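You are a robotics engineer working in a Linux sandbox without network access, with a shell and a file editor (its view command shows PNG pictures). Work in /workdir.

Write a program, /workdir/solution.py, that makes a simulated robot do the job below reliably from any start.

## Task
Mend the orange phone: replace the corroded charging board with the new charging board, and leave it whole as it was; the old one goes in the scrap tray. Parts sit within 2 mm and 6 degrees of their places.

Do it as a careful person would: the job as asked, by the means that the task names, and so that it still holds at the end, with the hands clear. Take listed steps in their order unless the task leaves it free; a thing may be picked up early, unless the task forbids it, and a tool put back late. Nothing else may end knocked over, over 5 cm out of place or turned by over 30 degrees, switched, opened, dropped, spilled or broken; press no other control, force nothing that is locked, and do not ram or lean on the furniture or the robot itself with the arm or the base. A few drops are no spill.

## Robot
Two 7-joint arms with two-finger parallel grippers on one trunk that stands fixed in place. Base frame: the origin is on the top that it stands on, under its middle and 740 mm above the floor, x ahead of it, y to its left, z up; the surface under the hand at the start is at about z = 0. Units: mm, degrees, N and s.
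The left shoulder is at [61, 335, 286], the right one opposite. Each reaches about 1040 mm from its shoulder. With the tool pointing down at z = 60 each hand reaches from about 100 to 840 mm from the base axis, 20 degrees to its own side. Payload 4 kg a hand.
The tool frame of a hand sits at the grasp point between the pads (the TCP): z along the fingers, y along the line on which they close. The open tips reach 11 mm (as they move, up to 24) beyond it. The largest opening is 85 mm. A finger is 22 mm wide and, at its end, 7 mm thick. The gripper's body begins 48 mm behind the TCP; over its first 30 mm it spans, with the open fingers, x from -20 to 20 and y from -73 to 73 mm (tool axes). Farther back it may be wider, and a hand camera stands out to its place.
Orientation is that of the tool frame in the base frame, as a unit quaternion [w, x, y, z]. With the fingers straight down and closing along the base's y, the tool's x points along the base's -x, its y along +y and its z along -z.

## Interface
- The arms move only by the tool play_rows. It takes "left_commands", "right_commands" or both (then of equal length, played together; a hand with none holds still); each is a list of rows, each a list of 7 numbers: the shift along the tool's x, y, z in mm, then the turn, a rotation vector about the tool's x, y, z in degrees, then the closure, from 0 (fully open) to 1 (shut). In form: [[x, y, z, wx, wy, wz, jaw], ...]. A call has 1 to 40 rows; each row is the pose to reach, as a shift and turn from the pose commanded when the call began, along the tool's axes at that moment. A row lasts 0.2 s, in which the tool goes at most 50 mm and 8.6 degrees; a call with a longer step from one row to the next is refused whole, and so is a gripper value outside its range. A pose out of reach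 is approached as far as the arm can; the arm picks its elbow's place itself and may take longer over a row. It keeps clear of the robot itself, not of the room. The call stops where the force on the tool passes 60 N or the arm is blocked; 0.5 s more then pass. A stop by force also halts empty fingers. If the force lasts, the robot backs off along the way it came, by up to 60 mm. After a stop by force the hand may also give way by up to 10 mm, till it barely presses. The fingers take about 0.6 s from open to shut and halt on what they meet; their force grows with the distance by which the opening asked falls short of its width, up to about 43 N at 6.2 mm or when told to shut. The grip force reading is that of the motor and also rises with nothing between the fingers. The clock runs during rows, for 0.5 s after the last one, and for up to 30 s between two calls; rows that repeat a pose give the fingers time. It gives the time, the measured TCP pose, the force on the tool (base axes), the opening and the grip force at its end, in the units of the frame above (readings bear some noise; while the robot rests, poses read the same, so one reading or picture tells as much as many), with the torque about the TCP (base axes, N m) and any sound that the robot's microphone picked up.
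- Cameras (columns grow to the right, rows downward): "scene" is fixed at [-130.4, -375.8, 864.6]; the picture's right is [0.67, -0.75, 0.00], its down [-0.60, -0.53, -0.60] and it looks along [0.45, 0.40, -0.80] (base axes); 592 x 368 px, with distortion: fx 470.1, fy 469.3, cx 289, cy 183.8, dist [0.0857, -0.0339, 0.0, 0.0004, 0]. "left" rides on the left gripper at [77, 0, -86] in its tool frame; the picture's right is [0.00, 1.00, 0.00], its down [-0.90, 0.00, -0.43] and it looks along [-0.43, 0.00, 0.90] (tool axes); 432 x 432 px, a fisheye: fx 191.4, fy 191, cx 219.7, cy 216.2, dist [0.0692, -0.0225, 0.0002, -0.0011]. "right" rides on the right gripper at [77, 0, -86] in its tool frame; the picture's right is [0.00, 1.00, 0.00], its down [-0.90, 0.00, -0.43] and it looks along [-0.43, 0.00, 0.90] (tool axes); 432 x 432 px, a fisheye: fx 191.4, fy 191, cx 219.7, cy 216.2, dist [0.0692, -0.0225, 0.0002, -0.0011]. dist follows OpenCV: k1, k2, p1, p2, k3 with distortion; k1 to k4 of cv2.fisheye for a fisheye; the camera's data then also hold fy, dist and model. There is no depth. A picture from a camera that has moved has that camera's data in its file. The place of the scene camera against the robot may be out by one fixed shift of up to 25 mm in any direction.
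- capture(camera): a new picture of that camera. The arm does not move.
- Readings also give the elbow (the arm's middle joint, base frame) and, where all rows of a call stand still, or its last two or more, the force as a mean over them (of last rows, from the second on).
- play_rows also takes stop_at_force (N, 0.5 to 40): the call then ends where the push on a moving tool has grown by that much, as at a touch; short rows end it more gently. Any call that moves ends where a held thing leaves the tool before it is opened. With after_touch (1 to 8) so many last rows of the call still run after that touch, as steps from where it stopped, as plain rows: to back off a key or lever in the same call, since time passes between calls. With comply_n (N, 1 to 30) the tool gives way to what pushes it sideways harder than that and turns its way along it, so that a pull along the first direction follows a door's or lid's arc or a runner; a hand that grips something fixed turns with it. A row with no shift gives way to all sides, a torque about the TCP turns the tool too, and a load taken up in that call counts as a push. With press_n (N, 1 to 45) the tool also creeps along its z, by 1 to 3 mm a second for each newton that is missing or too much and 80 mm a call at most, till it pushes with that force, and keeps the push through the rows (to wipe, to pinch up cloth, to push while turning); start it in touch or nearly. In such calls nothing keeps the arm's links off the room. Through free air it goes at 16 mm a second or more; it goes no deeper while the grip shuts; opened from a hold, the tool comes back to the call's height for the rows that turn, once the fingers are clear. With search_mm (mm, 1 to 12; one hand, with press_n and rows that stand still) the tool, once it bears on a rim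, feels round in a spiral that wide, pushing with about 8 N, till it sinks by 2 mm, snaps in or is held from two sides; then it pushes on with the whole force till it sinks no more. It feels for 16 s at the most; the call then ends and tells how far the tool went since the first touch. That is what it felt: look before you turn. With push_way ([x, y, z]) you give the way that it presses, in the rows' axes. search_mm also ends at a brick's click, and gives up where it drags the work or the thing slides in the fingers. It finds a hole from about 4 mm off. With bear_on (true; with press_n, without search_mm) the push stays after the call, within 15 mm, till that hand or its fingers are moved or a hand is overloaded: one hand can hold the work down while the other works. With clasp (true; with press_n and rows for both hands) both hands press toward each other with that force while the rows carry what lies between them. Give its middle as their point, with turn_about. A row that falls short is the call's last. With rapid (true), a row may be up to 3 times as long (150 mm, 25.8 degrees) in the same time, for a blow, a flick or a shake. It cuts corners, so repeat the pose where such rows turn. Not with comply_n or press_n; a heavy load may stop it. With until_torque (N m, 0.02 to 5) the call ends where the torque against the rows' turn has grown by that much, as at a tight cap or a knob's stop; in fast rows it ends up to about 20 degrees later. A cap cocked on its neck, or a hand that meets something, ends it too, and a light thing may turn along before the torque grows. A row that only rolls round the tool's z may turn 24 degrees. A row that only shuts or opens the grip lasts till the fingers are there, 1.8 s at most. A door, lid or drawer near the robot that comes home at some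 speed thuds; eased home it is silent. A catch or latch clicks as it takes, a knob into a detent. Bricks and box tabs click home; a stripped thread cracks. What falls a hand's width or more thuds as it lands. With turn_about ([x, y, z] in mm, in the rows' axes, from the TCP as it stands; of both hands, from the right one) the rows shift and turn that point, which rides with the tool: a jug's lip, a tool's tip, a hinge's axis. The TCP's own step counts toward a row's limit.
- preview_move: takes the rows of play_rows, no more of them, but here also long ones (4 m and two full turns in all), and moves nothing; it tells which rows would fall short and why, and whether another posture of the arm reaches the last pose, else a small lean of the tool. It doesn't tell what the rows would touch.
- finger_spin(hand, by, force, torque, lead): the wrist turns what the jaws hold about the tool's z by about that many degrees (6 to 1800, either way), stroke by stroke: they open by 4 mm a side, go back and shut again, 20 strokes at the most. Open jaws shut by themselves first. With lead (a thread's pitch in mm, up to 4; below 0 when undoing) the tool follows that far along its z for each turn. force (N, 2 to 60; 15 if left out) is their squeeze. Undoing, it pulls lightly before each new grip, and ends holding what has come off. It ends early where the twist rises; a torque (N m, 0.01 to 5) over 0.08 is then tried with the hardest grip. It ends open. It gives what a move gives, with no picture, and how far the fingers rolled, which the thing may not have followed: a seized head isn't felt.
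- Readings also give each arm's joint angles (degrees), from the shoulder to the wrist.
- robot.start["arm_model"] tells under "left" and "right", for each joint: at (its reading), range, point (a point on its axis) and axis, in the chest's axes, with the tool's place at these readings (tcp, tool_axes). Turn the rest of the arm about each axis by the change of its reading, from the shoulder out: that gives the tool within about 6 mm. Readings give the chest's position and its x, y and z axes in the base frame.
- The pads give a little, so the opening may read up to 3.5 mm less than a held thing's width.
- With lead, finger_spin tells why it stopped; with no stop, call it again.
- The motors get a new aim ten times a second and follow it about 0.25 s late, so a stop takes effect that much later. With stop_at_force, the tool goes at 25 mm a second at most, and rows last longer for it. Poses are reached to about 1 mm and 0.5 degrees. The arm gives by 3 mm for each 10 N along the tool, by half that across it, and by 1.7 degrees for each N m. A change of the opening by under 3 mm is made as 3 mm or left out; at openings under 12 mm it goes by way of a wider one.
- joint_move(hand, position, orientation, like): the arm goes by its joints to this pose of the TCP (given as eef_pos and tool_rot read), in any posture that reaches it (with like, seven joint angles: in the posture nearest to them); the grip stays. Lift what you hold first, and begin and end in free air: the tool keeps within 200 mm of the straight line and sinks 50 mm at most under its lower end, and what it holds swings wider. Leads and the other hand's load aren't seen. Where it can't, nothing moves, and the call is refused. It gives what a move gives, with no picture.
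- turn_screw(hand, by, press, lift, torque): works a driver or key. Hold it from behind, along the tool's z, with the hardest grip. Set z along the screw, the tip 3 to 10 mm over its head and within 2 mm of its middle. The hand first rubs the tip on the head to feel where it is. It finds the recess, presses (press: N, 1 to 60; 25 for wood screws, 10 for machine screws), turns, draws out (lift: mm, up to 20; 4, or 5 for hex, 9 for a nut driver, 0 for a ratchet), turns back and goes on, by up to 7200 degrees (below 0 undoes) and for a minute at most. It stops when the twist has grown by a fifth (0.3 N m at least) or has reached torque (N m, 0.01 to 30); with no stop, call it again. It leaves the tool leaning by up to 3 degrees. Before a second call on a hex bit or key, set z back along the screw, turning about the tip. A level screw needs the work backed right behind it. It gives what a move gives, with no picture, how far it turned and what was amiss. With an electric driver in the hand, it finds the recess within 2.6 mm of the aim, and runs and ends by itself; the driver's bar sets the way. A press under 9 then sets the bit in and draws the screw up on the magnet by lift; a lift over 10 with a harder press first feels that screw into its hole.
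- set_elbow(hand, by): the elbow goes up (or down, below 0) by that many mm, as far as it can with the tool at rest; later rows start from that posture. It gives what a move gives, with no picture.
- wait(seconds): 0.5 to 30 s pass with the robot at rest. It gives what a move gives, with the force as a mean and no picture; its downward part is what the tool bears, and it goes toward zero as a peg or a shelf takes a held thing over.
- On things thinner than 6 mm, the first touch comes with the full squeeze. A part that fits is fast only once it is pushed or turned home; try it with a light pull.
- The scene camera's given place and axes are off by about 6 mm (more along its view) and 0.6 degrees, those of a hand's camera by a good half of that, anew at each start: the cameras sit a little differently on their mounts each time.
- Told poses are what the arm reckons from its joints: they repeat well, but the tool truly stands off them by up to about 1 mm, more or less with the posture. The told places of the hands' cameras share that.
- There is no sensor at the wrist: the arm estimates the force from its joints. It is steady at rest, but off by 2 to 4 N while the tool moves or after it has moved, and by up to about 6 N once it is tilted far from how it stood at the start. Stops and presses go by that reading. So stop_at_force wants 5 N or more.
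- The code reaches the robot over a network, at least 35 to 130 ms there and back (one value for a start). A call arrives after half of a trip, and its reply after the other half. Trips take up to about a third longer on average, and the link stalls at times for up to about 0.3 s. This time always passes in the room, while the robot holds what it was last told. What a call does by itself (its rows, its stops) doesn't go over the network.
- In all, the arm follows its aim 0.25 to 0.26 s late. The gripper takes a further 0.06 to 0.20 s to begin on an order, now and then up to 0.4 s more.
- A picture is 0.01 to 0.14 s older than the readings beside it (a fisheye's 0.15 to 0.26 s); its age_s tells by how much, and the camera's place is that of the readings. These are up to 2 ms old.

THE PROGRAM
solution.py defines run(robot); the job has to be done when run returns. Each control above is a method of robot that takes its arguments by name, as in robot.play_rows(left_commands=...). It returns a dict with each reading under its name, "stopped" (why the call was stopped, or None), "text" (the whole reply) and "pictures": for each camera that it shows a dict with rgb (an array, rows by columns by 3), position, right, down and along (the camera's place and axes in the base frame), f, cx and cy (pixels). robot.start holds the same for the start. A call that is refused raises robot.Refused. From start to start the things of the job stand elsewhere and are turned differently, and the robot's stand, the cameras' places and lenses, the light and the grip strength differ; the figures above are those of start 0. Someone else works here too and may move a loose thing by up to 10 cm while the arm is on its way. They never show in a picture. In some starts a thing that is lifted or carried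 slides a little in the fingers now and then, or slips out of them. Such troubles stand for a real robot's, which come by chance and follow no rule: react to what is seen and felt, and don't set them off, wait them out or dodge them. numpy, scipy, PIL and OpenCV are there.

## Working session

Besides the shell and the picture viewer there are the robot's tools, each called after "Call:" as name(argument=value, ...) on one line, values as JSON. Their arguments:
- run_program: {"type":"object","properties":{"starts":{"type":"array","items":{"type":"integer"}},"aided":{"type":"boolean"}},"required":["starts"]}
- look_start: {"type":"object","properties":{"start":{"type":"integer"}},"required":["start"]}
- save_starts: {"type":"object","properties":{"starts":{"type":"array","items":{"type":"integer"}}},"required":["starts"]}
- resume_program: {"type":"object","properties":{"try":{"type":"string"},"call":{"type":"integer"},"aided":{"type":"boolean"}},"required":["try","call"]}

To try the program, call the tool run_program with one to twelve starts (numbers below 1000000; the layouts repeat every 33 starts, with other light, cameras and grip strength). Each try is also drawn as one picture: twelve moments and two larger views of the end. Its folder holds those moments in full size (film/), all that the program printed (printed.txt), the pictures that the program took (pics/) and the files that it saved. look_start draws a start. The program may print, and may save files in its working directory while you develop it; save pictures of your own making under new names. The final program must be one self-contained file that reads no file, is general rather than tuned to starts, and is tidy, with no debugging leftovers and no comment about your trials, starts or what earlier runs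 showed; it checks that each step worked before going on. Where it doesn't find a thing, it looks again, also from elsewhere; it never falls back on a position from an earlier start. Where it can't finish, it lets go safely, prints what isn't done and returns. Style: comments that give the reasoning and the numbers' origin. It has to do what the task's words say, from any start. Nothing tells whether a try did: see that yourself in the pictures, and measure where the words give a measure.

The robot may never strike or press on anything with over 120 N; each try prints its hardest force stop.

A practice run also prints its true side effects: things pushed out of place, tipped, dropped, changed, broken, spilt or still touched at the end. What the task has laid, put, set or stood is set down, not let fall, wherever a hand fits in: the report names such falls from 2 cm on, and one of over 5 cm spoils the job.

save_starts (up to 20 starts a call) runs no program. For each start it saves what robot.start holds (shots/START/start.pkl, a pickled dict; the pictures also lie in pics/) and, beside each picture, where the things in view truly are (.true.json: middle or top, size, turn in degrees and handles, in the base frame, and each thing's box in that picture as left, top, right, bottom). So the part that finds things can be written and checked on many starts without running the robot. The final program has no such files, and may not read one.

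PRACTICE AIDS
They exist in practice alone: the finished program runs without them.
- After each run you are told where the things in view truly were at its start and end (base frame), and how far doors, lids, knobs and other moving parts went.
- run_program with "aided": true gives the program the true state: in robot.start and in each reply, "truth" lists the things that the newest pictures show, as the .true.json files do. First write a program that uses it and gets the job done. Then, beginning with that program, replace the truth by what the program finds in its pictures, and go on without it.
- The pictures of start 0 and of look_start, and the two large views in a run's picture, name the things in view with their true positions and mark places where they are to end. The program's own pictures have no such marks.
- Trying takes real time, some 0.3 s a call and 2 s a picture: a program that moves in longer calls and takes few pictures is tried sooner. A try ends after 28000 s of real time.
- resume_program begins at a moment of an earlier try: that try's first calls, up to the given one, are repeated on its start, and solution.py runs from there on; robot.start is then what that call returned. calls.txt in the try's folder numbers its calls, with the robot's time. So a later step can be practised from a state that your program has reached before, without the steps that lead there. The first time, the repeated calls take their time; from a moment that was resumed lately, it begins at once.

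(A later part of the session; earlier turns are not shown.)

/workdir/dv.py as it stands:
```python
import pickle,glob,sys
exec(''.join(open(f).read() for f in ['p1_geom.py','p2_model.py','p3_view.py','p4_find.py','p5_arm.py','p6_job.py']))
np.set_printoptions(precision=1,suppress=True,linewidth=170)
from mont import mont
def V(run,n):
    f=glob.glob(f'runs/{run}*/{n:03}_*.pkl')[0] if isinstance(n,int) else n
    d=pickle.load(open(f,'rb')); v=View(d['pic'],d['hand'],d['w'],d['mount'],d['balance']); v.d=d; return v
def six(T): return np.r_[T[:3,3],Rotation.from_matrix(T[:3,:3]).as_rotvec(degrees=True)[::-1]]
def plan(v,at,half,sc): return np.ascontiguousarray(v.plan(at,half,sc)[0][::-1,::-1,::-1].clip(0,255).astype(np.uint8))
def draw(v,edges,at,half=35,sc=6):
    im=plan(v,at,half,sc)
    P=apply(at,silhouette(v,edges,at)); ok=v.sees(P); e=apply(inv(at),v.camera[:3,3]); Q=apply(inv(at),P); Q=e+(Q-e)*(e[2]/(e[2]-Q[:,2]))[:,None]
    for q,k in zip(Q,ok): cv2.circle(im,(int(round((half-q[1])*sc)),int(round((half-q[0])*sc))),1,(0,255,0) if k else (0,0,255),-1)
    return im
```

Call:
run_program(starts=[43,44,45,46,47,48], aided=true)

```text
start 43: the program ran to its end; ended at 230 s after 115 calls; force stops 0; side effects: none; picture: runs/042_start43/film.png
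truly, at the start (base frame, mm): new charging board middle [87.0, -158.0, 15.0], turned -90.0 degrees; phone body middle [187.0, 10.0, 31.0], turned -90.0 degrees; orange back cover middle [187.0, 10.0, 34.0], turned -90.0 degrees; scrap tray top [245.0, -115.0, 4.0], turned 157.0 degrees; leaflet middle [482.0, -3.0, 133.0], turned -98.0 degrees; scrap tray middle [245.0, -115.0, 12.0], turned 157.0 degrees; parts board middle [177.0, 195.0, 7.0], turned -90.0 degrees
truly, at the end (base frame, mm): rugged phone battery middle [184.0, 10.0, 32.0], turned -90.0 degrees; new charging board middle [87.0, -158.0, 15.0], turned -90.0 degrees; loudspeaker box middle [142.0, 9.0, 35.0], turned -90.0 degrees; coil plate middle [180.0, 51.0, 25.0], turned -91.0 degrees; phone body middle [187.0, 10.0, 31.0], turned -90.0 degrees; orange back cover middle [64.0, 151.0, 6.0], turned -8.0 degrees; corroded charging board middle [138.0, 10.0, 34.0], turned -89.0 degrees; scrap tray top [245.0, -115.0, 4.0], turned 157.0 degrees; parts board middle [177.0, 195.0, 7.0], turned -90.0 degrees; scrap tray middle [245.0, -115.0, 12.0], turned 157.0 degrees; leaflet middle [482.0, -3.0, 133.0], turned -98.0 degrees

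start 44: the program ran to its end; ended at 1277 s after 747 calls; force stops 0; side effects: mend rest was pushed out of place; picture: runs/042_start44/film.png
truly, at the start (base frame, mm): new charging board middle [135.0, -167.0, 15.0], turned -89.0 degrees; phone body middle [187.0, -40.0, 31.0], turned -90.0 degrees; orange back cover middle [187.0, -40.0, 34.0], turned -90.0 degrees; scrap tray top [237.0, -215.0, 4.0], turned -90.0 degrees; leaflet middle [466.0, -135.0, 133.0], turned -97.0 degrees; scrap tray middle [237.0, -215.0, 12.0], turned -90.0 degrees
truly, at the end (base frame, mm): rugged phone battery middle [184.0, -40.0, 32.0], turned -90.0 degrees; new charging board middle [138.0, -40.0, 34.0], turned -91.0 degrees; loudspeaker box middle [93.0, 201.0, 15.0], turned -88.0 degrees; coil plate middle [62.0, 124.0, 14.0], turned -89.0 degrees; phone body middle [187.0, -40.0, 31.0], turned -90.0 degrees; orange back cover middle [-40.0, 167.0, 6.0], turned 3.0 degrees; corroded charging board middle [234.0, -214.0, 6.0], turned -90.0 degrees; scrap tray top [237.0, -215.0, 4.0], turned -90.0 degrees; leaflet middle [466.0, -135.0, 133.0], turned -97.0 degrees; scrap tray middle [237.0, -215.0, 12.0], turned -90.0 degrees; parts board middle [135.0, -167.0, 7.0], turned -90.0 degrees

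start 45: the program ran to its end; ended at 1320 s after 747 calls; force stops 0; side effects: none; picture: runs/042_start45/film.png
truly, at the start (base frame, mm): new charging board middle [47.0, -138.0, 15.0], turned -104.0 degrees; phone body middle [187.0, 10.0, 31.0], turned -90.0 degrees; orange back cover middle [187.0, 10.0, 34.0], turned -90.0 degrees; scrap tray top [247.0, -109.0, 4.0], turned -161.0 degrees; leaflet middle [481.0, -110.0, 133.0], turned -92.0 degrees; scrap tray middle [247.0, -109.0, 12.0], turned -161.0 degrees; parts board middle [177.0, 195.0, 7.0], turned -90.0 degrees
truly, at the end (base frame, mm): rugged phone battery middle [184.0, 10.0, 32.0], turned -90.0 degrees; new charging board middle [138.0, 10.0, 34.0], turned -90.0 degrees; loudspeaker box middle [142.0, 10.0, 35.0], turned -90.0 degrees; coil plate middle [157.0, 101.0, 5.0], turned -90.0 degrees; phone body middle [187.0, 10.0, 31.0], turned -90.0 degrees; orange back cover middle [74.0, 132.0, 9.0], turned -14.0 degrees; corroded charging board middle [223.0, -90.0, 18.0], turned -86.0 degrees; scrap tray top [247.0, -108.0, 4.0], turned -162.0 degrees; leaflet middle [481.0, -110.0, 133.0], turned -92.0 degrees; parts board middle [177.0, 194.0, 7.0], turned -90.0 degrees; scrap tray middle [247.0, -108.0, 12.0], turned -162.0 degrees

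start 46: the program ran to its end; ended at 596 s after 334 calls; force stops 0; side effects: none; picture: runs/042_start46/film.png
truly, at the start (base frame, mm): new charging board middle [76.0, -177.0, 15.0], turned -75.0 degrees; phone body middle [187.0, -40.0, 31.0], turned -90.0 degrees; orange back cover middle [187.0, -40.0, 34.0], turned -90.0 degrees; scrap tray top [241.0, -170.0, 4.0], turned -21.0 degrees; leaflet middle [480.0, -94.0, 133.0], turned -79.0 degrees
truly, at the end (base frame, mm): rugged phone battery middle [184.0, -40.0, 32.0], turned -90.0 degrees; new charging board middle [138.0, -40.0, 34.0], turned -90.0 degrees; loudspeaker box middle [142.0, -41.0, 35.0], turned -90.0 degrees; coil plate middle [180.0, 1.0, 25.0], turned -90.0 degrees; phone body middle [187.0, -40.0, 31.0], turned -90.0 degrees; orange back cover middle [54.0, 166.0, 6.0], turned 0.0 degrees; corroded charging board middle [236.0, -170.0, 6.0], turned -90.0 degrees; scrap tray top [241.0, -170.0, 4.0], turned -21.0 degrees; leaflet middle [480.0, -94.0, 133.0], turned -79.0 degrees; scrap tray middle [241.0, -170.0, 12.0], turned -21.0 degrees; parts board middle [177.0, 145.0, 7.0], turned -90.0 degrees

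start 47: the program ran to its end; ended at 771 s after 414 calls; force stops 0; side effects: mend rest was pushed out of place; picture: runs/042_start47/film.png
truly, at the start (base frame, mm): new charging board middle [99.0, -203.0, 15.0], turned -65.0 degrees; phone body middle [187.0, -40.0, 31.0], turned -90.0 degrees; orange back cover middle [187.0, -40.0, 34.0], turned -90.0 degrees; scrap tray top [237.0, -215.0, 4.0], turned -90.0 degrees; leaflet middle [440.0, 15.0, 133.0], turned -77.0 degrees
truly, at the end (base frame, mm): rugged phone battery middle [184.0, -40.0, 32.0], turned -90.0 degrees; new charging board middle [138.0, -40.0, 34.0], turned -90.0 degrees; loudspeaker box middle [155.0, 192.0, 10.0], turned -94.0 degrees; coil plate middle [100.0, 198.0, 17.0], turned -176.0 degrees; phone body middle [187.0, -40.0, 31.0], turned -90.0 degrees; orange back cover middle [22.0, 170.0, 6.0], turned 13.0 degrees; corroded charging board middle [229.0, -206.0, 6.0], turned -87.0 degrees; scrap tray top [237.0, -215.0, 4.0], turned -90.0 degrees; scrap tray middle [237.0, -215.0, 12.0], turned -90.0 degrees; leaflet middle [440.0, 15.0, 133.0], turned -77.0 degrees; parts board middle [99.0, -203.0, 7.0], turned -65.0 degrees

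start 48: the program ran to its end; ended at 945 s after 551 calls; force stops 0; side effects: mend rest was pushed out of place; picture: runs/042_start48/film.png
truly, at the start (base frame, mm): new charging board middle [43.0, -182.0, 15.0], turned -75.0 degrees; phone body middle [187.0, -40.0, 31.0], turned -90.0 degrees; orange back cover middle [187.0, -40.0, 34.0], turned -90.0 degrees; scrap tray top [237.0, -215.0, 4.0], turned -90.0 degrees; leaflet middle [474.0, -141.0, 133.0], turned -89.0 degrees; scrap tray middle [237.0, -215.0, 12.0], turned -90.0 degrees
truly, at the end (base frame, mm): rugged phone battery middle [184.0, -40.0, 32.0], turned -90.0 degrees; new charging board middle [43.0, -182.0, 15.0], turned -75.0 degrees; loudspeaker box middle [146.0, 196.0, 15.0], turned -90.0 degrees; coil plate middle [116.0, 117.0, 14.0], turned -90.0 degrees; phone body middle [187.0, -40.0, 31.0], turned -90.0 degrees; orange back cover middle [12.0, 164.0, 6.0], turned 0.0 degrees; corroded charging board middle [157.0, -84.0, 31.0], turned -88.0 degrees; scrap tray top [237.0, -215.0, 4.0], turned -90.0 degrees; leaflet middle [474.0, -141.0, 133.0], turned -89.0 degrees; scrap tray middle [237.0, -215.0, 12.0], turned -90.0 degrees
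```

```bash
cd /workdir && python rec.py 042 0
```

```text
== 042_start43 FAIL [115 230] END 2 drops
    @31 back cover [142 62 69] T(142,71,23 y24 t30) 
        0 at [141 72 27 26 -7 -23] #11 2:0 3:0 4:0 0:-1 T(142,71,23 y24 t30) GOT 58 the hand does not get there
    @87 coil plate [178 38 62] T(180,51,25 y-1 t36) Stopped: the coil plate can't be found
== 042_start44 FAIL [747 1277] END 4 drops
    @49 coil plate [178 45 42] T(179,50,4 y-1 t8) 
        0 at [179 50 6 -1 1 8] #14 0:-8 1:-8 3:-8 2:-9 T(179,50,4 y-1 t8) SHOVE True [170 51 26 -1 -15 -0]  
        1 at [119 51 5 1 1 6] #18 3:0 1:-7 0:-8 2:-8 T(119,51,4 y1 t7) it doesn't come free 
        1 at [120 53 5 1 1 7] #22 3:0 0:-8 1:-8 2:-8 T(119,53,4 y2 t8) GOT 48
    @148 loudspeaker box [165 44 49] T(165,45,5 y0 t7) 
        0 at [166 45 8 0 0 5] #30 0:0 1:0 2:0 3:0 T(165,45,5 y0 t7) it doesn't come free 
        0 at [166 45 8 1 0 5] #34 0:0 1:0 2:0 3:0 T(166,45,5 y0 t7) GOT 12
    @254 new board [141 -88 64] T(140,-96,12 y2 t0) 
        0 at [144 -96 11 2 -0 0] #51 0:0 1:0 2:0 8:0 T(140,-96,12 y2 t0) GOT 9
    @323 loudspeaker box [202 176 43] T(182,174,7 y16 t180) 
        0 at [182 174 9 16 0 0] #61 2:0 3:0 0:-1 1:-1 T(182,174,7 y16 t180) GOT 12 
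        0 at [208 194 19 10 6 -1] #67 0:0 1:0 2:0 3:0 T(207,194,15 y10 t180) GOT 12 
        0 at [148 197 17 1 5 -3] #73 0:0 1:0 2:0 3:0 T(147,196,15 y0 t180) GOT 12 the hand does not get there it isn't seen between the fingers 
        0 at [109 197 18 1 9 -4] #81 0:0 1:0 2:0 3:0 T(108,197,15 y0 t180) GOT 12 the hand does not get there it isn't seen between the fingers 
        0 at [107 199 19 3 8 -6] #89 0:0 1:0 2:0 3:0 T(106,199,15 y1 t180) GOT 12 the hand does not get there 
        ...y2 t180) the hand does not get there Stopped: the loudspeaker box doesn't get to its place
== 042_start45 FAIL [747 1320] END 3 drops
    @ SLIP corroded boa 
        0 at [226 -91 14 7 1 23] #26 1:0 6:0 8:-2 0:-4 T(224,-92,17 y3 t28) closed to 6.3 mm
    @213 coil plate [178 113 42] T(177,112,6 y1 t0) 
        0 at [177 112 7 1 -0 -0] #47 3:0 0:-5 1:-5 2:-5 T(177,112,6 y1 t0) it doesn't come free 
        0 at [177 111 7 -0 -0 -0] #51 3:0 0:-5 1:-5 2:-5 T(177,112,6 y0 t0) it doesn't come free 
        0 at [178 109 7 -2 -0 -0] #55 0:0 2:0 3:0 4:0 T(177,110,6 y-1 t0) closed to 45.1 mm 
        1 at [178 110 7 -2 -1 -1] #59 2:0 3:0 4:0 0:-3 T(177,111,6 y-1 t0) closed to 45.5 mm 
        2 at [178 110 7 -2 -0 -0] #63 3:0 4:0 2:-3 0:-5 T(178,111,6 y-2 t0) it doesn't come free 
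        ...0 0 0 0] are stopped before they reach it Stopped: the coil plate doesn't get to its place
== 042_start46 FAIL [334 596] END 5 drops
    @70 loudspeaker box [156 8 65] T(153,31,9 y15 t16) 
        0 at [153 32 11 15 2 -16] #18 1:0 2:-0 4:0 0:-2 T(153,31,9 y15 t16) it doesn't come free 
        0 at [153 31 10 14 2 -15] #22 1:0 4:0 2:-1 0:-2 T(153,31,9 y15 t16) GOT 12
    @181 new board [116 -94 55] T(114,-93,12 y7 t0) 
        0 at [117 -92 11 7 -0 0] #42 0:0 2:0 8:0 5:-2 T(114,-93,12 y7 t0) GOT 9
    @210 new board [87 -136 49] T(90,-140,7 y11 t0) 
        0 at [93 -139 6 12 0 -0] #46 1:0 0:-1 2:-1 4:-2 T(90,-140,7 y11 t0) GOT 9
    @306 coil plate [177 -11 62] T(180,1,25 y0 t36) Stopped: the coil plate can't be found
== 042_start47 FAIL [413 772] END 3 drops
    @32 back cover [128 50 61] T(126,53,18 y35 t1) 
        0 at [126 52 22 35 -0 5] #11 0:0 1:0 2:0 3:0 T(126,53,18 y35 t1) GOT 58 the board under it comes along
    @ SLIP loudspeaker  
        0 at [203 169 13 -0 -1 15] #46 1:0 2:0 3:0 0:-3 T(204,169,13 y0 t15) GOT 12 the hand does not get there 
        0 at [158 184 19 -0 4 14] #50 0:0 1:0 2:0 3:0 T(158,185,18 y-1 t16) GOT 12 
        0 at [151 186 20 -4 7 12] #56 0:0 1:0 2:0 3:0 T(151,187,18 y-4 t13) it doesn't come free 
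        0 at [152 185 19 -3 3 11] #60 0:0 1:0 2:0 3:0 T(152,186,18 y-4 t13) it doesn't come free 
        0 at [151 185 20 -3 4 10] #64 0:0 1:0 2:0 3:0 T(151,185,18 y-4 t12) GOT 12 the hand does not get there 
        ...:0 T(135,187,19 y-4 t10) GOT 12 Stopped: row 1 steps farther than a row can; nothing moved
== 042_start48 FAIL [551 945] END 6 drops
    @61 coil plate [178 45 42] T(178,47,4 y0 t8) 
        0 at [178 47 5 0 0 6] #14 3:-7 0:-8 1:-8 2:-8 T(178,47,4 y0 t8) SHOVE True [230 47 26 0 -14 0]  
        1 at [179 47 5 0 1 6] #18 3:-7 0:-8 1:-8 2:-8 T(178,47,4 y1 t8) SHOVE True [213 49 26 1 -15 0]  
        2 at [159 50 5 -1 1 6] #22 1:-7 3:-7 0:-8 2:-8 T(159,49,4 y-1 t8) SHOVE True [195 50 26 -1 -15 0]  
        3 at [142 52 5 -1 1 6] #26 1:-7 3:-7 0:-8 2:-8 T(142,52,4 y-1 t8) SHOVE True [186 53 26 -1 -15 0]  
        4 at [133 53 5 -2 2 7] #30 3:-7 0:-8 1:-8 2:-9 T(132,53,4 y-2 t8) SHOVE True [156 53 27 -1 -15 0]  
        ...        4 at [101 54 5 2 1 7] #54 1:0 3:0 4:-7 0:-8 T(101,54,4 y2 t8) GOT 48
    @ SLIP coil plate:  
        0 at [141 79 10 4 -0 13] #58 0:0 1:0 2:0 3:0 T(141,79,9 y4 t13) GOT 48
    @316 loudspeaker box [153 -2 64] T(136,16,12 y-64 t180) 
        0 at [136 16 14 -64 -5 -3] #66 1:0 3:0 5:0 6:0 T(136,16,12 y-64 t180) GOT 12 
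        0 at [206 197 17 -0 10 -1] #71 0:0 1:0 2:0 3:0 T(206,196,15 y0 t180) GOT 12
    @410 corroded board [147 -50 64] T(146,-51,37 y8 t42) 
        0 at [149 -52 34 8 36 -6] #86 0:0 2:0 3:0 5:0 T(146,-51,37 y8 t42) GOT 9
    @ SLIP corroded boa 
        0 at [151 -51 38 3 6 -0] #90 0:0 1:0 2:0 5:-1 T(148,-51,37 y0 t35) GOT 9
    @ SLIP corroded boa Stopped: the corroded board can't be found
17 of 23
```

```bash
cd /workdir && grep -v '^$' runs/042_start43/printed.txt | cut -c1-170 | sed -n 1,70p
```

```text
[14 30] SURVEY right [186.7  10.3   0.2   0.2   0.    0. ] [ 4.2 -1.6  4.4 -0.3  0.4  0.1]
[16 32] REST back cover [ 54. 165.  12.  90.]
[18 35]    confirm #7 score 0.93 d [-0.4  0.   0.  -0.1  0.   0. ]
[18 35] LOC back cover [186.3  10.3  40.2   0.    0.    0. ] T(187,10,34 y0 t0) seat [-0.4  0.   0.  -0.1]
[24 45]    feel False [186.1  10.3  50.9   0.1   0.    0. ] left 0.4 F [ 0.3 -0.3  2.6]
[26 48] HEARD pop
[26 48] PICK back cover [  0.2   0.  -10.8   0.   -0.   -0. ] w 58.1 depth 8.3
[31 54] DROP back cover [142.  62.  69.] T(142,71,23 y24 t30)
back cover: injected
[39 66]    examine #10 back cover [141.   73.6  28.4  24.6  -9.  -28. ] [141.4  72.   26.8  26.1  -7.1 -22.8]
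[39 66] LOC back cover [141.4  72.   26.8  26.1  -7.1 -22.8] T(142,71,23 y24 t30)
[41 69] REST back cover [ 54. 165.  12.  90.]
[41 69] TRY 0 at [141.  72.  27.  26.  -7. -23.] #11 2:0 3:0 4:0 0:-1
[46 86]    feel False [163.   87.2  36.3  26.   -5.5 -22.7] left 1.7 F [-0.8  1.9  5.6]
[49 90] GOT 58
back cover: the hand does not get there
[53 104]    feel True [ 66.9 177.7  25.1  81.7   1.5  -1.4] left 39.1 F [ 1.  -1.2  3.4]
[61 116]    examine #14 back cover [ 64.2 151.7  12.8  82.6   0.8   0.1] [ 63.9 151.2  12.   83.3   0.    0. ]
[61 116] LOC back cover [ 63.9 151.2  12.   83.3   0.    0. ] T(64,151,6 y82 t0)
[63 120] REST coil plate [176.4 160.2  14.7   0. ]
[65 122]    confirm #16 score 1.00 d [ 0.5 -0.3  0.   0.2  0.   0. ]
[65 122] LOC coil plate [178.2  10.   38.9   0.4   0.    0. ] T(178,10,38 y0 t0) seat [ 0.5 -0.3  0.   0.2]
[78 140]    feel False [178.2  10.5  52.4   0.3   0.1  -0.1] left 0.3 F [-0.3 -0.9  3.4]
[82 146]    feel False [178.6  10.   61.4   0.3  -0.2   0.2] left 0.4 F [ 1.1 -0.9 -0.2]
[82 146] PICK coil plate [ -0.1   0.  -13.5  -0.    0.    0. ] w 47.9 depth 7.6
[87 150] DROP coil plate [178.  38.  62.] T(180,51,25 y-1 t36)
coil plate: injected
[99 176]    examine #21 coil plate [181.1  57.   35.6   2.3 -10.2 -17. ] None
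[107 196]    examine #25 coil plate [179.9  54.5  28.6  -4.4   8.1 -14.5] None
Stopped: the coil plate can't be found. Not done: take out the coil plate, take out the loudspeaker box, scrap the corroded board, put in the new board, put back the loud
[115 230] END
```

```bash
cd /workdir && grep -v '^$' runs/042_start44/printed.txt | cut -c1-150 | awk -F'[][ ]' '($2>=45 && $2<=470) || $1!=""' | grep -v "feel False" | head -130
```

```text
[49 103] DROP coil plate [178.  45.  42.] T(179,50,4 y-1 t8)
coil plate: injected
[57 115]    examine #13 coil plate [179.2  50.2   5.9  -1.3   0.6   8. ] [179.3  50.1   5.7  -1.2   0.9   8.3]
[57 115] LOC coil plate [179.3  50.1   5.7  -1.2   0.9   8.3] T(179,50,4 y-1 t8)
[59 119] REST coil plate [177.1 110.9  14.7   0. ]
[59 119] TRY 0 at [179.  50.   6.  -1.   1.   8.] #14 0:-8 1:-8 3:-8 2:-9
[71 157] SHOVE True [170.  51.  26.  -1. -15.  -0.]
coil plate: it had to be pushed to where there is more room
[79 169]    examine #17 coil plate [119.7  51.7   5.8   0.7  -0.    5.7] [119.1  51.3   5.    0.8   1.1   6. ]
[79 169] LOC coil plate [119.1  51.3   5.    0.8   1.1   6. ] T(119,51,4 y1 t7)
[81 172] REST coil plate [176.3 115.3  14.7  -1.2]
[81 172] TRY 1 at [119.  51.   5.   1.   1.   6.] #18 3:0 1:-7 0:-8 2:-8
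[87 190]    feel True [79.8 49.9 25.2  1.8 14.9  6. ] left 7.0 F [ 0.2 -0.8  1.3]
[92 197]    feel True [79.3 49.2 27.1  1.8 15.3  6.1] left 3.1 F [ 0.4 -1.3  0.6]
coil plate: it doesn't come free
[95 202]    feel True [80.2 49.9 26.3  1.8 15.3  5.7] left 59.2 F [ 0.6 -1.3  1.3]
[103 214]    examine #21 coil plate [119.7  53.2   5.5   1.4  -0.    7.2] [119.9  53.4   5.5   1.4   0.5   6.7]
[103 214] LOC coil plate [119.9  53.4   5.5   1.4   0.5   6.7] T(119,53,4 y2 t8)
[105 218] REST coil plate [176.2 115.6  14.7   0. ]
[105 218] TRY 1 at [120.  53.   5.   1.   1.   7.] #22 3:0 0:-8 1:-8 2:-8
[113 238]    feel True [79.9 49.8 25.8  2.4 14.8  6.7] left 7.3 F [ 0.  -0.5  2.4]
[118 244] GOT 48
[121 253]    feel True [136.4 115.9  35.6   0.2  14.4  -0.1] left 6.5 F [ 0.3 -0.2  1.5]
[125 257]    confirm #23 score 0.89 d [ 0.2  0.9  0.   0.7  0.  -0. ]
[125 257] LOC coil plate [176.7 117.   14.7   1.    0.   -0. ] T(177,117,14 y1 t0)
[127 259] REST loudspeaker box [206.9 194.5  17.    0. ]
[129 262]    confirm #25 score 1.00 d [-0.2 -0.5 -0.  -0.  -0.   0. ]
[129 262] LOC loudspeaker box [141.9 -40.1  36.8  -0.3  -0.    0. ] T(142,-40,35 y0 t0) seat [-0.2 -0.5 -0.  -0. ]
[143 280] PICK loudspeaker box [ -0.2   0.  -14.8  -0.    0.   -0. ] w 48.0 depth 6.4
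[148 286] DROP loudspeaker box [165.  44.  49.] T(165,45,5 y0 t7)
loudspeaker box: injected
[156 296]    examine #29 loudspeaker box [165.7  45.1   7.7   0.7  -1.    3.5] [166.1  44.8   8.    0.2   0.    5.1]
[156 296] LOC loudspeaker box [166.1  44.8   8.    0.2   0.    5.1] T(165,45,5 y0 t7)
[158 299] REST loudspeaker box [207.  194.7  17.    0. ]
[158 299] TRY 0 at [166.  45.   8.   0.   0.   5.] #30 0:0 1:0 2:0 3:0
[170 326]    feel True [165.9  45.1  25.2  90.1  -0.1   0. ] left 2.9 F [-0.3  0.   0.7]
loudspeaker box: it doesn't come free
[173 331]    feel True [165.6  45.6  24.2  90.1  -0.1   0. ] left 59.0 F [-0.7  0.   1. ]
[181 343]    examine #33 loudspeaker box [165.6  46.8  11.1 179.5 -11.8   0.3] [166.3  45.2   7.9   0.8   0.2   5. ]
[181 343] LOC loudspeaker box [166.3  45.2   7.9   0.8   0.2   5. ] T(166,45,5 y0 t7)
[183 346] REST loudspeaker box [207.  194.2  17.    0. ]
[183 346] TRY 0 at [166.  45.   8.   1.   0.   5.] #34 0:0 1:0 2:0 3:0
[196 374] GOT 12
[199 383]    feel True [207.8 196.1  37.7  89.9   3.8  -3.8] left 10.4 F [ 0.  -0.1  2.2]
[203 390]    confirm #35 score 0.90 d [-0.2  0.4 -0.   1.2  0.  -0. ]
[203 390] LOC loudspeaker box [207.6 194.4  17.    1.2   0.   -0. ] T(207,194,15 y1 t0)
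[213 416] SURVEY left [186.8 -39.9  -0.1  -0.1   0.    0. ] [ 0.9 -1.3  3.1  0.  -0.  -0.4]
[215 419] REST corroded board [ 236.4 -214.    24.   -90. ]
[217 421]    confirm #40 score 1.00 d [-0.6 -0.7  0.   0.7  0.   0. ]
[217 421] LOC corroded board [141.2 -40.5  32.9   0.6   0.    0. ] T(138,-40,34 y0 t0) seat [-0.6 -0.7  0.   0.7]
[225 434] PICK corroded board [ -0.1   0.  -18.3  -0.   -0.    0. ] w 46.0 depth 3.2
[230 448]    feel True [ 236.9 -213.9   25.8   -0.1    0.1    0. ] left 8.5 F [ 0.8 -0.6  1.2]
[234 452]    confirm #42 score 0.86 d [ 0.1 -0.3 -0.   0.4 -0.  -0. ]
[234 452] LOC corroded board [ 236.9 -214.2    5.     0.3   -0.    -0. ] T(234,-214,6 y0 t0)
[241 460]    examine #46 new board [ 136.7 -167.1   13.8   -4.4   -3.9    3.3] [ 138.1 -166.5   14.     0.7   -0.    -0. ]
[241 460] LOC new board [ 138.1 -166.5   14.     0.7   -0.    -0. ] T(135,-167,15 y1 t0)
[248 470]    gauge #47 score 1.00 d [ 0.   0.1  0.  -0.   0.  -0. ]
[249 471] PICK new board [ -0.4   0.1 -15.8  -0.    0.   -0. ] w 46.0 depth 5.7
[254 476] DROP new board [141. -88.  64.] T(140,-96,12 y2 t0)
new board: injected
[262 486]    examine #50 new board [144.8 -96.   12.3   1.2  -2.5   0.4] [144.  -96.2  11.    1.5  -0.    0. ]
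[262 486] LOC new board [144.  -96.2  11.    1.5  -0.    0. ] T(140,-96,12 y2 t0)
[264 489] REST new board [ 135.6 -166.2   14.     0. ]
[264 489] TRY 0 at [144. -96.  11.   2.  -0.   0.] #51 0:0 1:0 2:0 8:0
[273 510]    feel True [133.4 -97.   35.4   1.5  -0.3  -0.1] left 8.8 F [ 1.4 -0.6  2.4]
[278 516] GOT 9
[281 525]    feel True [ 125.4 -167.    38.6    0.     0.3    0. ] left 6.2 F [ 0.7 -1.1  2.2]
[285 529]    confirm #52 score 0.92 d [-0.9  0.2  0.  -0.2 -0.  -0. ]
[285 529] LOC new board [ 135.  -166.8   14.    -0.2   -0.    -0. ] T(132,-167,15 y0 t0)
[294 540]    gauge #53 score 0.91 d [ 0.8 -0.   0.  -0.3  0.  -0.1]
[295 542] PICK new board [  1.2  -0.  -15.9  -0.3   0.   -0.1] w 46.0 depth 5.6
[297 546]    gauge #54 score 0.86 d [ 0.1 -0.1  0.3 -0.1  0.2 -0.1]
[299 552]    feel True [140.3 -40.1  51.1   0.1  -0.1   0. ] left 8.7 F [ 0.6 -0.5  2.4]
[303 556]    confirm #55 score 1.00 d [-0.2  0.3  0.   1.5  0.  -0. ]
[303 556] LOC new board [141.6 -39.5  32.9   1.4   0.   -0. ] T(138,-40,34 y-1 t0) seat [-0.2  0.3  0.   1.5]
[308 578]    confirm #56 score 0.86 d [ 0.1  0.1  0.  -0.3  0.   0. ]
[308 578] LOC loudspeaker box [207.7 194.5  17.    0.9   0.    0. ] T(207,194,15 y1 t0)
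[317 590]    gauge #57 score 0.94 d [-0.3  0.1  0.  -0.  -0.   0. ]
[318 592] PICK loudspeaker box [ -0.4   0.1 -15.1  -0.   -0.    0. ] w 48.0 depth 6.1
[323 596] DROP loudspeaker box [202. 176.  43.] T(182,174,7 y16 t180)
loudspeaker box: injected
[331 605]    examine #60 loudspeaker box [181.5 173.9   7.2  15.    4.    1.3] [182.5 173.8   9.   16.2   0.    0. ]
[331 605] LOC loudspeaker box [182.5 173.8   9.   16.2   0.    0. ] T(182,174,7 y16 t180)
[333 608] REST loudspeaker box [206.8 194.1  17.    0. ]
[333 608] TRY 0 at [182. 174.   9.  16.   0.   0.] #61 2:0 3:0 0:-1 1:-1
[340 628]    feel True [186.3 161.2  29.  -73.7  -0.1   0. ] left 5.1 F [-0.3 -0.9  1.4]
[345 635] GOT 12
[348 643]    feel True [209.  180.8  37.3 -79.8   0.    0.2] left 6.2 F [-0.2  0.2  0.8]
[355 668]    confirm #62 score 1.00 d [-0.  -0.5  0.  -2.9 -0.  -0. ]
[355 668] LOC new board [141.6 -40.   32.9  -1.4   0.   -0. ] T(138,-40,34 y-1 t0) seat [-0.2 -0.2  0.  -1.3]
[360 690]    confirm #63 score 0.50 d [-0.1 -0.   0.  -0.1  0.   0. ]
[366 697]    examine #66 loudspeaker box [ 207.8  193.9   18.7 -170.7    2.6  -11.9] [208.  194.   18.8  10.1   6.4  -0.7]
[366 697] LOC loudspeaker box [208.  194.   18.8  10.1   6.4  -0.7] T(207,194,15 y10 t180)
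[368 700] REST loudspeaker box [147.6 194.8  17.    0. ]
[368 700] TRY 0 at [208. 194.  19.  10.   6.  -1.] #67 0:0 1:0 2:0 3:0
[382 729] GOT 12
[385 738]    feel True [148.4 195.1  33.6  90.    0.4   0.4] left 8.4 F [-1.2  0.6 -0.8]
[392 764]    confirm #68 score 1.00 d [ 0.4  0.4  0.   2.2 -0.  -0. ]
[392 764] LOC new board [142.  -39.7  32.9   0.8   0.   -0. ] T(138,-40,34 y-1 t0) seat [0.2 0.2 0.  0.8]
[397 786]    confirm #69 score 0.43 d [-0.7  0.7 -0.   0.1  0.   0. ]
[403 793]    examine #72 loudspeaker box [145.1 195.3  11.4   0.4   9.6  -1.5] [147.7 196.7  16.9   1.    4.8  -3.2]
[403 793] LOC loudspeaker box [147.7 196.7  16.9   1.    4.8  -3.2] T(147,196,15 y0 t180)
[405 796] REST loudspeaker box [ 89.5 197.4  17.    0. ]
[405 796] TRY 0 at [148. 197.  17.   1.   5.  -3.] #73 0:0 1:0 2:0 3:0
[422 829] GOT 12
loudspeaker box: the hand does not get there
[426 839]    feel True [108.  196.1  30.8  90.3  -2.4   2.3] left 44.2 F [-1.   1.2 -1.1]
[434 846]    examine #76 loudspeaker box [107.5 195.2  15.2  -0.2  -0.1  -0.5] [107.5 196.3  17.   -0.3   0.    0. ]
[434 846] LOC loudspeaker box [107.5 196.3  17.   -0.3   0.    0. ] T(108,197,15 y0 t180)
[450 869]    gauge #77 score 0.31 d [0.2 0.  0.  0.  0.  0. ]
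loudspeaker box: it isn't seen between the fingers
[453 874]    feel True [107.5 196.4  31.7  -0.3  -0.5   0.1] left 60.1 F [-0.4  0.7  0.9]
[461 884]    examine #80 loudspeaker box [107.2 197.   15.8 179.7  -1.1  -0.2] [108.7 197.3  17.8   1.5   9.   -4.1]
[461 884] LOC loudspeaker box [108.7 197.3  17.8   1.5   9.   -4.1] T(108,197,15 y0 t180)
[463 887] REST loudspeaker box [ 50.1 198.1  17.    0. ]
[463 887] TRY 0 at [109. 197.  18.   1.   9.  -4.] #81 0:0 1:0 2:0 3:0
loudspeaker box: the hand does not get there
loudspeaker box: it isn't seen between the fingers
loudspeaker box: the hand does not get there
loudspeaker box: the hand does not get there
loudspeaker box: it isn't seen between the fingers
loudspeaker box: the hand does not get there
loudspeaker box: the hand does not get there
loudspeaker box: the hand does not get there
loudspeaker box: the hand does not get there
loudspeaker box: the hand does not get there
loudspeaker box: the hand does not get there
loudspeaker box: the hand does not get there
loudspeaker box: the hand does not get there
loudspeaker box: the hand does not get there
```

```bash
cd /workdir && ls runs/042_start43 | head -50 | tr '\n' ' '; sed -n 45,56p runs/042_start43/calls.txt | cut -c1-400; grep -v '^$' runs/042_start47/printed.txt | cut -c1-150 | awk -F'[][ ]' '($2>=75 && $2<=470) || $1!=""' | grep -v "feel False" | grep -v examine | sed -n 1,200p | awk '/left the tool/{p=1} p' | head -50
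```

```text
001_survey.pkl 002_spot.pkl 003_survey.pkl 004_survey.pkl 005_survey.pkl 006_spot.pkl 007_confirm.pkl 008_spot.pkl 009_examine.pkl 010_examine.pkl 011_find_rest.pkl 012_spot.pkl 013_examine.pkl 014_examine.pkl 015_spot.pkl 016_confirm.pkl 017_spot.pkl 018_spot.pkl 019_spot.pkl 020_examine.pkl 021_examine.pkl 022_spot.pkl 023_spot.pkl 024_examine.pkl 025_examine.pkl 026_spot.pkl 027_spot.pkl 028_spot.pkl calls.txt film film.png pics printed.txt solution.py 45 82.6 s play_rows
46 85.6 s play_rows
47 86.6 s play_rows
48 88.5 s play_rows
49 90.4 s play_rows
50 95.0 s play_rows
51 100.8 s play_rows
52 102.4 s play_rows
53 104.1 s play_rows
54 105.3 s play_rows
55 106.9 s play_rows
56 108.1 s play_rows
loudspeaker box: stopped in row 6 (right hand): the held thing left the tool; the commanded pose is now the measured one
[213 362] LOC loudspeaker box [203.4 169.1  13.5  -0.4  -1.5  15.4] T(204,169,13 y0 t15)
[215 364] REST loudspeaker box [148.2 189.4  17.    0. ]
[215 364] TRY 0 at [203. 169.  13.  -0.  -1.  15.] #46 1:0 2:0 3:0 0:-3
[227 390] GOT 12
loudspeaker box: the hand does not get there
[231 400]    feel True [156.8 202.5  35.1  89.5  12.8 -11.6] left 47.2 F [-0.9 -0.7  1.2]
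[239 411] LOC loudspeaker box [158.3 184.5  19.3  -0.1   4.4  13.9] T(158,185,18 y-1 t16)
[241 414] REST loudspeaker box [148.2 189.4  17.    0. ]
[241 414] TRY 0 at [158. 184.  19.  -0.   4.  14.] #50 0:0 1:0 2:0 3:0
[252 439] GOT 12
[255 448]    feel True [148.6 192.5  36.1  89.3  11.3 -10.7] left 11.4 F [0.3 1.1 0.2]
[262 477]    confirm #51 score 1.00 d [-0.  -0.  -0.  -0.2  0.   0. ]
[262 477] LOC new board [142.  -40.1  32.9   0.7   0.    0. ] T(138,-40,34 y0 t0) seat [ 0.  -0.  -0.   0.6]
[267 498]    confirm #52 score 0.89 d [ 1.5 -3.1 -0.   2.4  0.   0. ]
[273 505] LOC loudspeaker box [151.2 186.3  19.6  -3.9   6.9  12.4] T(151,187,18 y-4 t13)
[275 507] REST loudspeaker box [148.2 189.4  17.    0. ]
[275 507] TRY 0 at [151. 186.  20.  -4.   7.  12.] #56 0:0 1:0 2:0 3:0
[290 536]    feel True [153.7 185.6  35.8  86.5   5.3   5.8] left 2.6 F [-1.3  0.3 -1.7]
loudspeaker box: it doesn't come free
[293 541]    feel True [153.6 185.4  34.5  86.5   5.4   5.8] left 58.7 F [-1.   0.3  0.1]
[301 552] LOC loudspeaker box [152.  185.4  18.7  -2.9   3.2  10.6] T(152,186,18 y-4 t13)
[303 555] REST loudspeaker box [ 86.5 209.7  17.    0. ]
[303 555] TRY 0 at [152. 185.  19.  -3.   3.  11.] #60 0:0 1:0 2:0 3:0
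[316 583]    feel True [153.4 186.2  36.8  87.4   2.7   2.8] left 2.9 F [-1.7 -0.4 -0.8]
loudspeaker box: it doesn't come free
[319 588]    feel True [152.9 186.   35.6  87.3   2.8   2.7] left 58.8 F [-1.1 -0.8  0.9]
[327 600] LOC loudspeaker box [151.2 185.   19.6  -2.9   3.8  10.1] T(151,185,18 y-4 t12)
[329 602] REST loudspeaker box [ 87.2 211.2  17.    0. ]
[329 602] TRY 0 at [151. 185.  20.  -3.   4.  10.] #64 0:0 1:0 2:0 3:0
[339 626] GOT 12
loudspeaker box: the hand does not get there
[343 634]    feel True [137.  191.9  37.9  87.9   8.1  -7.7] left 50.6 F [-1.6 -0.8 -0.8]
[351 645] LOC loudspeaker box [137.7 188.4  20.4  -2.1   6.3   9.9] T(137,189,19 y-2 t11)
[353 648] REST loudspeaker box [ 73.4 213.   17.    0. ]
[353 648] TRY 0 at [138. 188.  20.  -2.   6.  10.] #68 0:0 1:0 2:0 3:0
[363 671]    feel True [139.5 188.   36.8  88.4   4.8   4.9] left 2.6 F [-1.1  0.5 -2.5]
loudspeaker box: it doesn't come free
[366 676]    feel True [139.7 188.   35.6  88.4   5.1   4.9] left 58.8 F [-0.6 -0.3  0.1]
[374 688] LOC loudspeaker box [137.5 187.6  20.4  -3.8   2.1   9.1] T(137,188,19 y-4 t11)
[376 691] REST loudspeaker box [ 72.3 212.8  17.    0. ]
[376 691] TRY 0 at [138. 188.  20.  -4.   2.   9.] #72 0:0 1:0 2:0 3:0
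[386 714]    feel True [137.5 187.6  37.9  86.6   2.1   1.9] left 2.7 F [-1.4 -2.1 -0.2]
loudspeaker box: it doesn't come free
[389 720]    feel True [137.4 187.4  36.1  86.6   2.3   1.9] left 58.2 F [-1.6 -1.3  0.7]
[397 731] LOC loudspeaker box [135.8 186.6  20.6  -3.8   4.1   8.9] T(135,187,19 y-4 t10)
[399 733] REST loudspeaker box [ 71.7 212.1  17.    0. ]
[399 733] TRY 0 at [136. 187.  21.  -4.   4.   9.] #76 0:0 1:0 2:0 3:0
[410 758] GOT 12
Stopped: row 1 steps farther than a row can; nothing moved. Not done: put back the loudspeaker box, put back the coil plate, put back the back cover, 
```

```bash
cd /workdir && for s in 45 47 48; do echo == $s; grep -v '^$' runs/042_start$s/printed.txt | cut -c1-170 | grep -B4 -A1 "left the tool"; done
```

```text
== 45
[105 179] LOC corroded board [141.5   9.8  32.6   0.4   0.    0. ] T(138,10,34 y0 t0) seat [-0.4  0.3  0.  -0.1]
[110 186]    feel False [141.3   9.3  50.7   0.3  -0.2  -0.3] left 0.9 F [-0.9  1.6  3. ]
[113 191]    feel False [141.7   9.9  58.7   0.3  -0.2  -0.1] left 1.4 F [-0.8  1.6  0. ]
[113 191] PICK corroded board [  0.    0.  -18.4   0.   -0.   -0. ] w 45.9 depth 3.1
corroded board: stopped in row 17 (left hand): the held thing left the tool; the commanded pose is now the measured one
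[122 204]    examine #25 corroded board [217.3 -89.2   2.2  19.8   3.9   3.5] [226.1 -90.9  14.4   6.6   1.   23.4]
== 47
[199 347]    feel False [206.4 189.6  31.7  -0.1   0.    0. ] left 0.6 F [-0.2 -0.1 -0.9]
[203 350]    gauge #42 score 1.00 d [ 0.1 -0.1 -0.  -0.  -0.1 -0. ]
[204 351]    feel False [207.1 190.3  36.    0.2  -0.1   0. ] left 1.1 F [-2.4  0.4 -1.5]
[204 351] PICK loudspeaker box [  0.3  -0.1 -14.7  -0.   -0.1  -0. ] w 48.1 depth 6.4
loudspeaker box: stopped in row 6 (right hand): the held thing left the tool; the commanded pose is now the measured one
[213 362]    examine #45 loudspeaker box [ 202.9  169.2   13.2 -177.9   19.2    1.7] [203.4 169.1  13.5  -0.4  -1.5  15.4]
== 48
[250 454] TRY 4 at [101.  54.   5.   2.   1.   7.] #54 1:0 3:0 4:-7 0:-8
[258 473]    feel True [78.  50.8 26.2  3.1 14.8  7.4] left 8.0 F [0.2 1.8 1.3]
[263 479]    feel False [77.6 50.5 29.4  2.5 15.1  7. ] left 1.5 F [-0.5  1.  -1.2]
[263 479] GOT 48
coil plate: stopped in row 11 (right hand): the held thing left the tool; the commanded pose is now the measured one
[272 492]    examine #57 coil plate [140.7  79.1   9.4   3.8  -0.5  11.9] [141.3  79.1  10.1   3.7  -0.5  12.7]
--
[420 729] TRY 0 at [149. -52.  34.   8.  36.  -6.] #86 0:0 2:0 3:0 5:0
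[430 751]    feel True [154.9 -49.8  60.5   8.3  35.9  -5.6] left 9.2 F [-0.1  1.   1.3]
[435 762]    feel False [154.2 -50.2  63.9   8.5  36.2  -5.6] left 1.2 F [ 1.  -0.5 -1.9]
[435 762] GOT 9
corroded board: stopped in row 7 (left hand): the held thing left the tool; the commanded pose is now the measured one
[444 772]    examine #89 corroded board [149.  -51.5  35.9   3.3   4.9  -3.6] [151.  -51.4  38.3   2.8   6.5  -0.2]
--
[446 775] TRY 0 at [151. -51.  38.   3.   6.  -0.] #90 0:0 1:0 2:0 5:-1
[453 792]    feel True [143.6 -51.5  66.2   2.8   6.4  -0.2] left 11.2 F [1.  3.8 0.1]
[458 799]    feel False [143.5 -51.7  68.5   2.8   6.4   0.1] left 1.9 F [ 1.8  0.5 -0.1]
[458 799] GOT 9
corroded board: stopped in row 7 (left hand): the held thing left the tool; the commanded pose is now the measured one
[467 810]    examine #93 corroded board [  40.7 -184.1   10.4   19.1   -2.2   -1.7] None
```

```bash
cd /workdir && cat exp.sh exphook.py; cat x12.py | head -40; python - <<'E'
from dv import *
ims=[V('042_start47',n).rgb[...,::-1].clip(0,255).astype(np.uint8) for n in (45,49)]+[V('042_start44',60).rgb[...,::-1].clip(0,255).astype(np.uint8)]
ims+=[V('042_start43',n).rgb[...,::-1].clip(0,255).astype(np.uint8) for n in (20,21)]+[V('042_start45',46).rgb[...,::-1].clip(0,255).astype(np.uint8)]
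cv2.imwrite('v/t.png',np.vstack([np.hstack(ims[:3]),np.hstack(ims[3:])]))
E
```

```text
cd /workdir; cat p1_geom.py p2_model.py p3_view.py p4_find.py p5_arm.py p6_job.py exphook.py $1 > solution.py; python -c "import solution"

import pickle as _pk, traceback as _tb
np.set_printoptions(precision=1, suppress=True, linewidth=200)
def six(T): return np.r_[T[:3, 3], Rotation.from_matrix(T[:3, :3]).as_rotvec(degrees=True)[::-1]]
_n=[0]
def tell(a, key, tag=''):
    r=a.robot.capture(camera=a.side); T=[t for t in r['truth'] if t['name'].startswith(key) and 'centre' in t]
    if not T: T=[t for t in a.robot.capture(camera='scene')['truth'] if t['name'].startswith(key) and 'centre' in t]
    _n[0]+=1
    _pk.dump(dict(pic=r['pictures'][a.side],hand=a.hand,w=a.opening,mount=a.mount,balance=a.balance,holder=a.holder,grasp=a.grasp,truth=r['truth']),open(f'{_n[0]:03}_x.pkl','wb'))
    print(f'#{_n[0]}',tag,'hand',six(a.hand),'w',a.opening,'F',a.force,[(t['centre'],t['yaw']+90,t['tilt'],t['foot_top_z']) for t in T])
    return T[0] if T else None
def run(robot):
    try: exp(robot)
    except Exception: print(_tb.format_exc()[-900:])
    print('\n'*3000)
def exp(robot):
    L=Arm(robot,'left'); R=Arm(robot,'right'); L.at_work=True
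    for a,ps in ((L,[(187,-40),(60,-170),(237,-215),(110,-90)]),(R,[(187,-40),(178,110),(207,240),(54,165)])):
        if a is R: L.park(); R.enter()
        for x,y in ps:
            a.reach(pose(x,y,70)); r=robot.wait(seconds=.5); print(a.side,x,y,r[a.side+'_joint angles'],end=' ')
            for sg in (1,-1):
                rows=[[0,0,0,0,0,-sg*k,a.jaw] for k in range(15,271,15)]
                t=robot.preview_move(**{a.side+'_commands':rows})['text']
                import re; m=re.search(r'row (\d+): ([^;]*)',t); print(sg*15*int(m[1]) if m else 'all', m[2][:24] if m else '',end=' | ')
            print()
```

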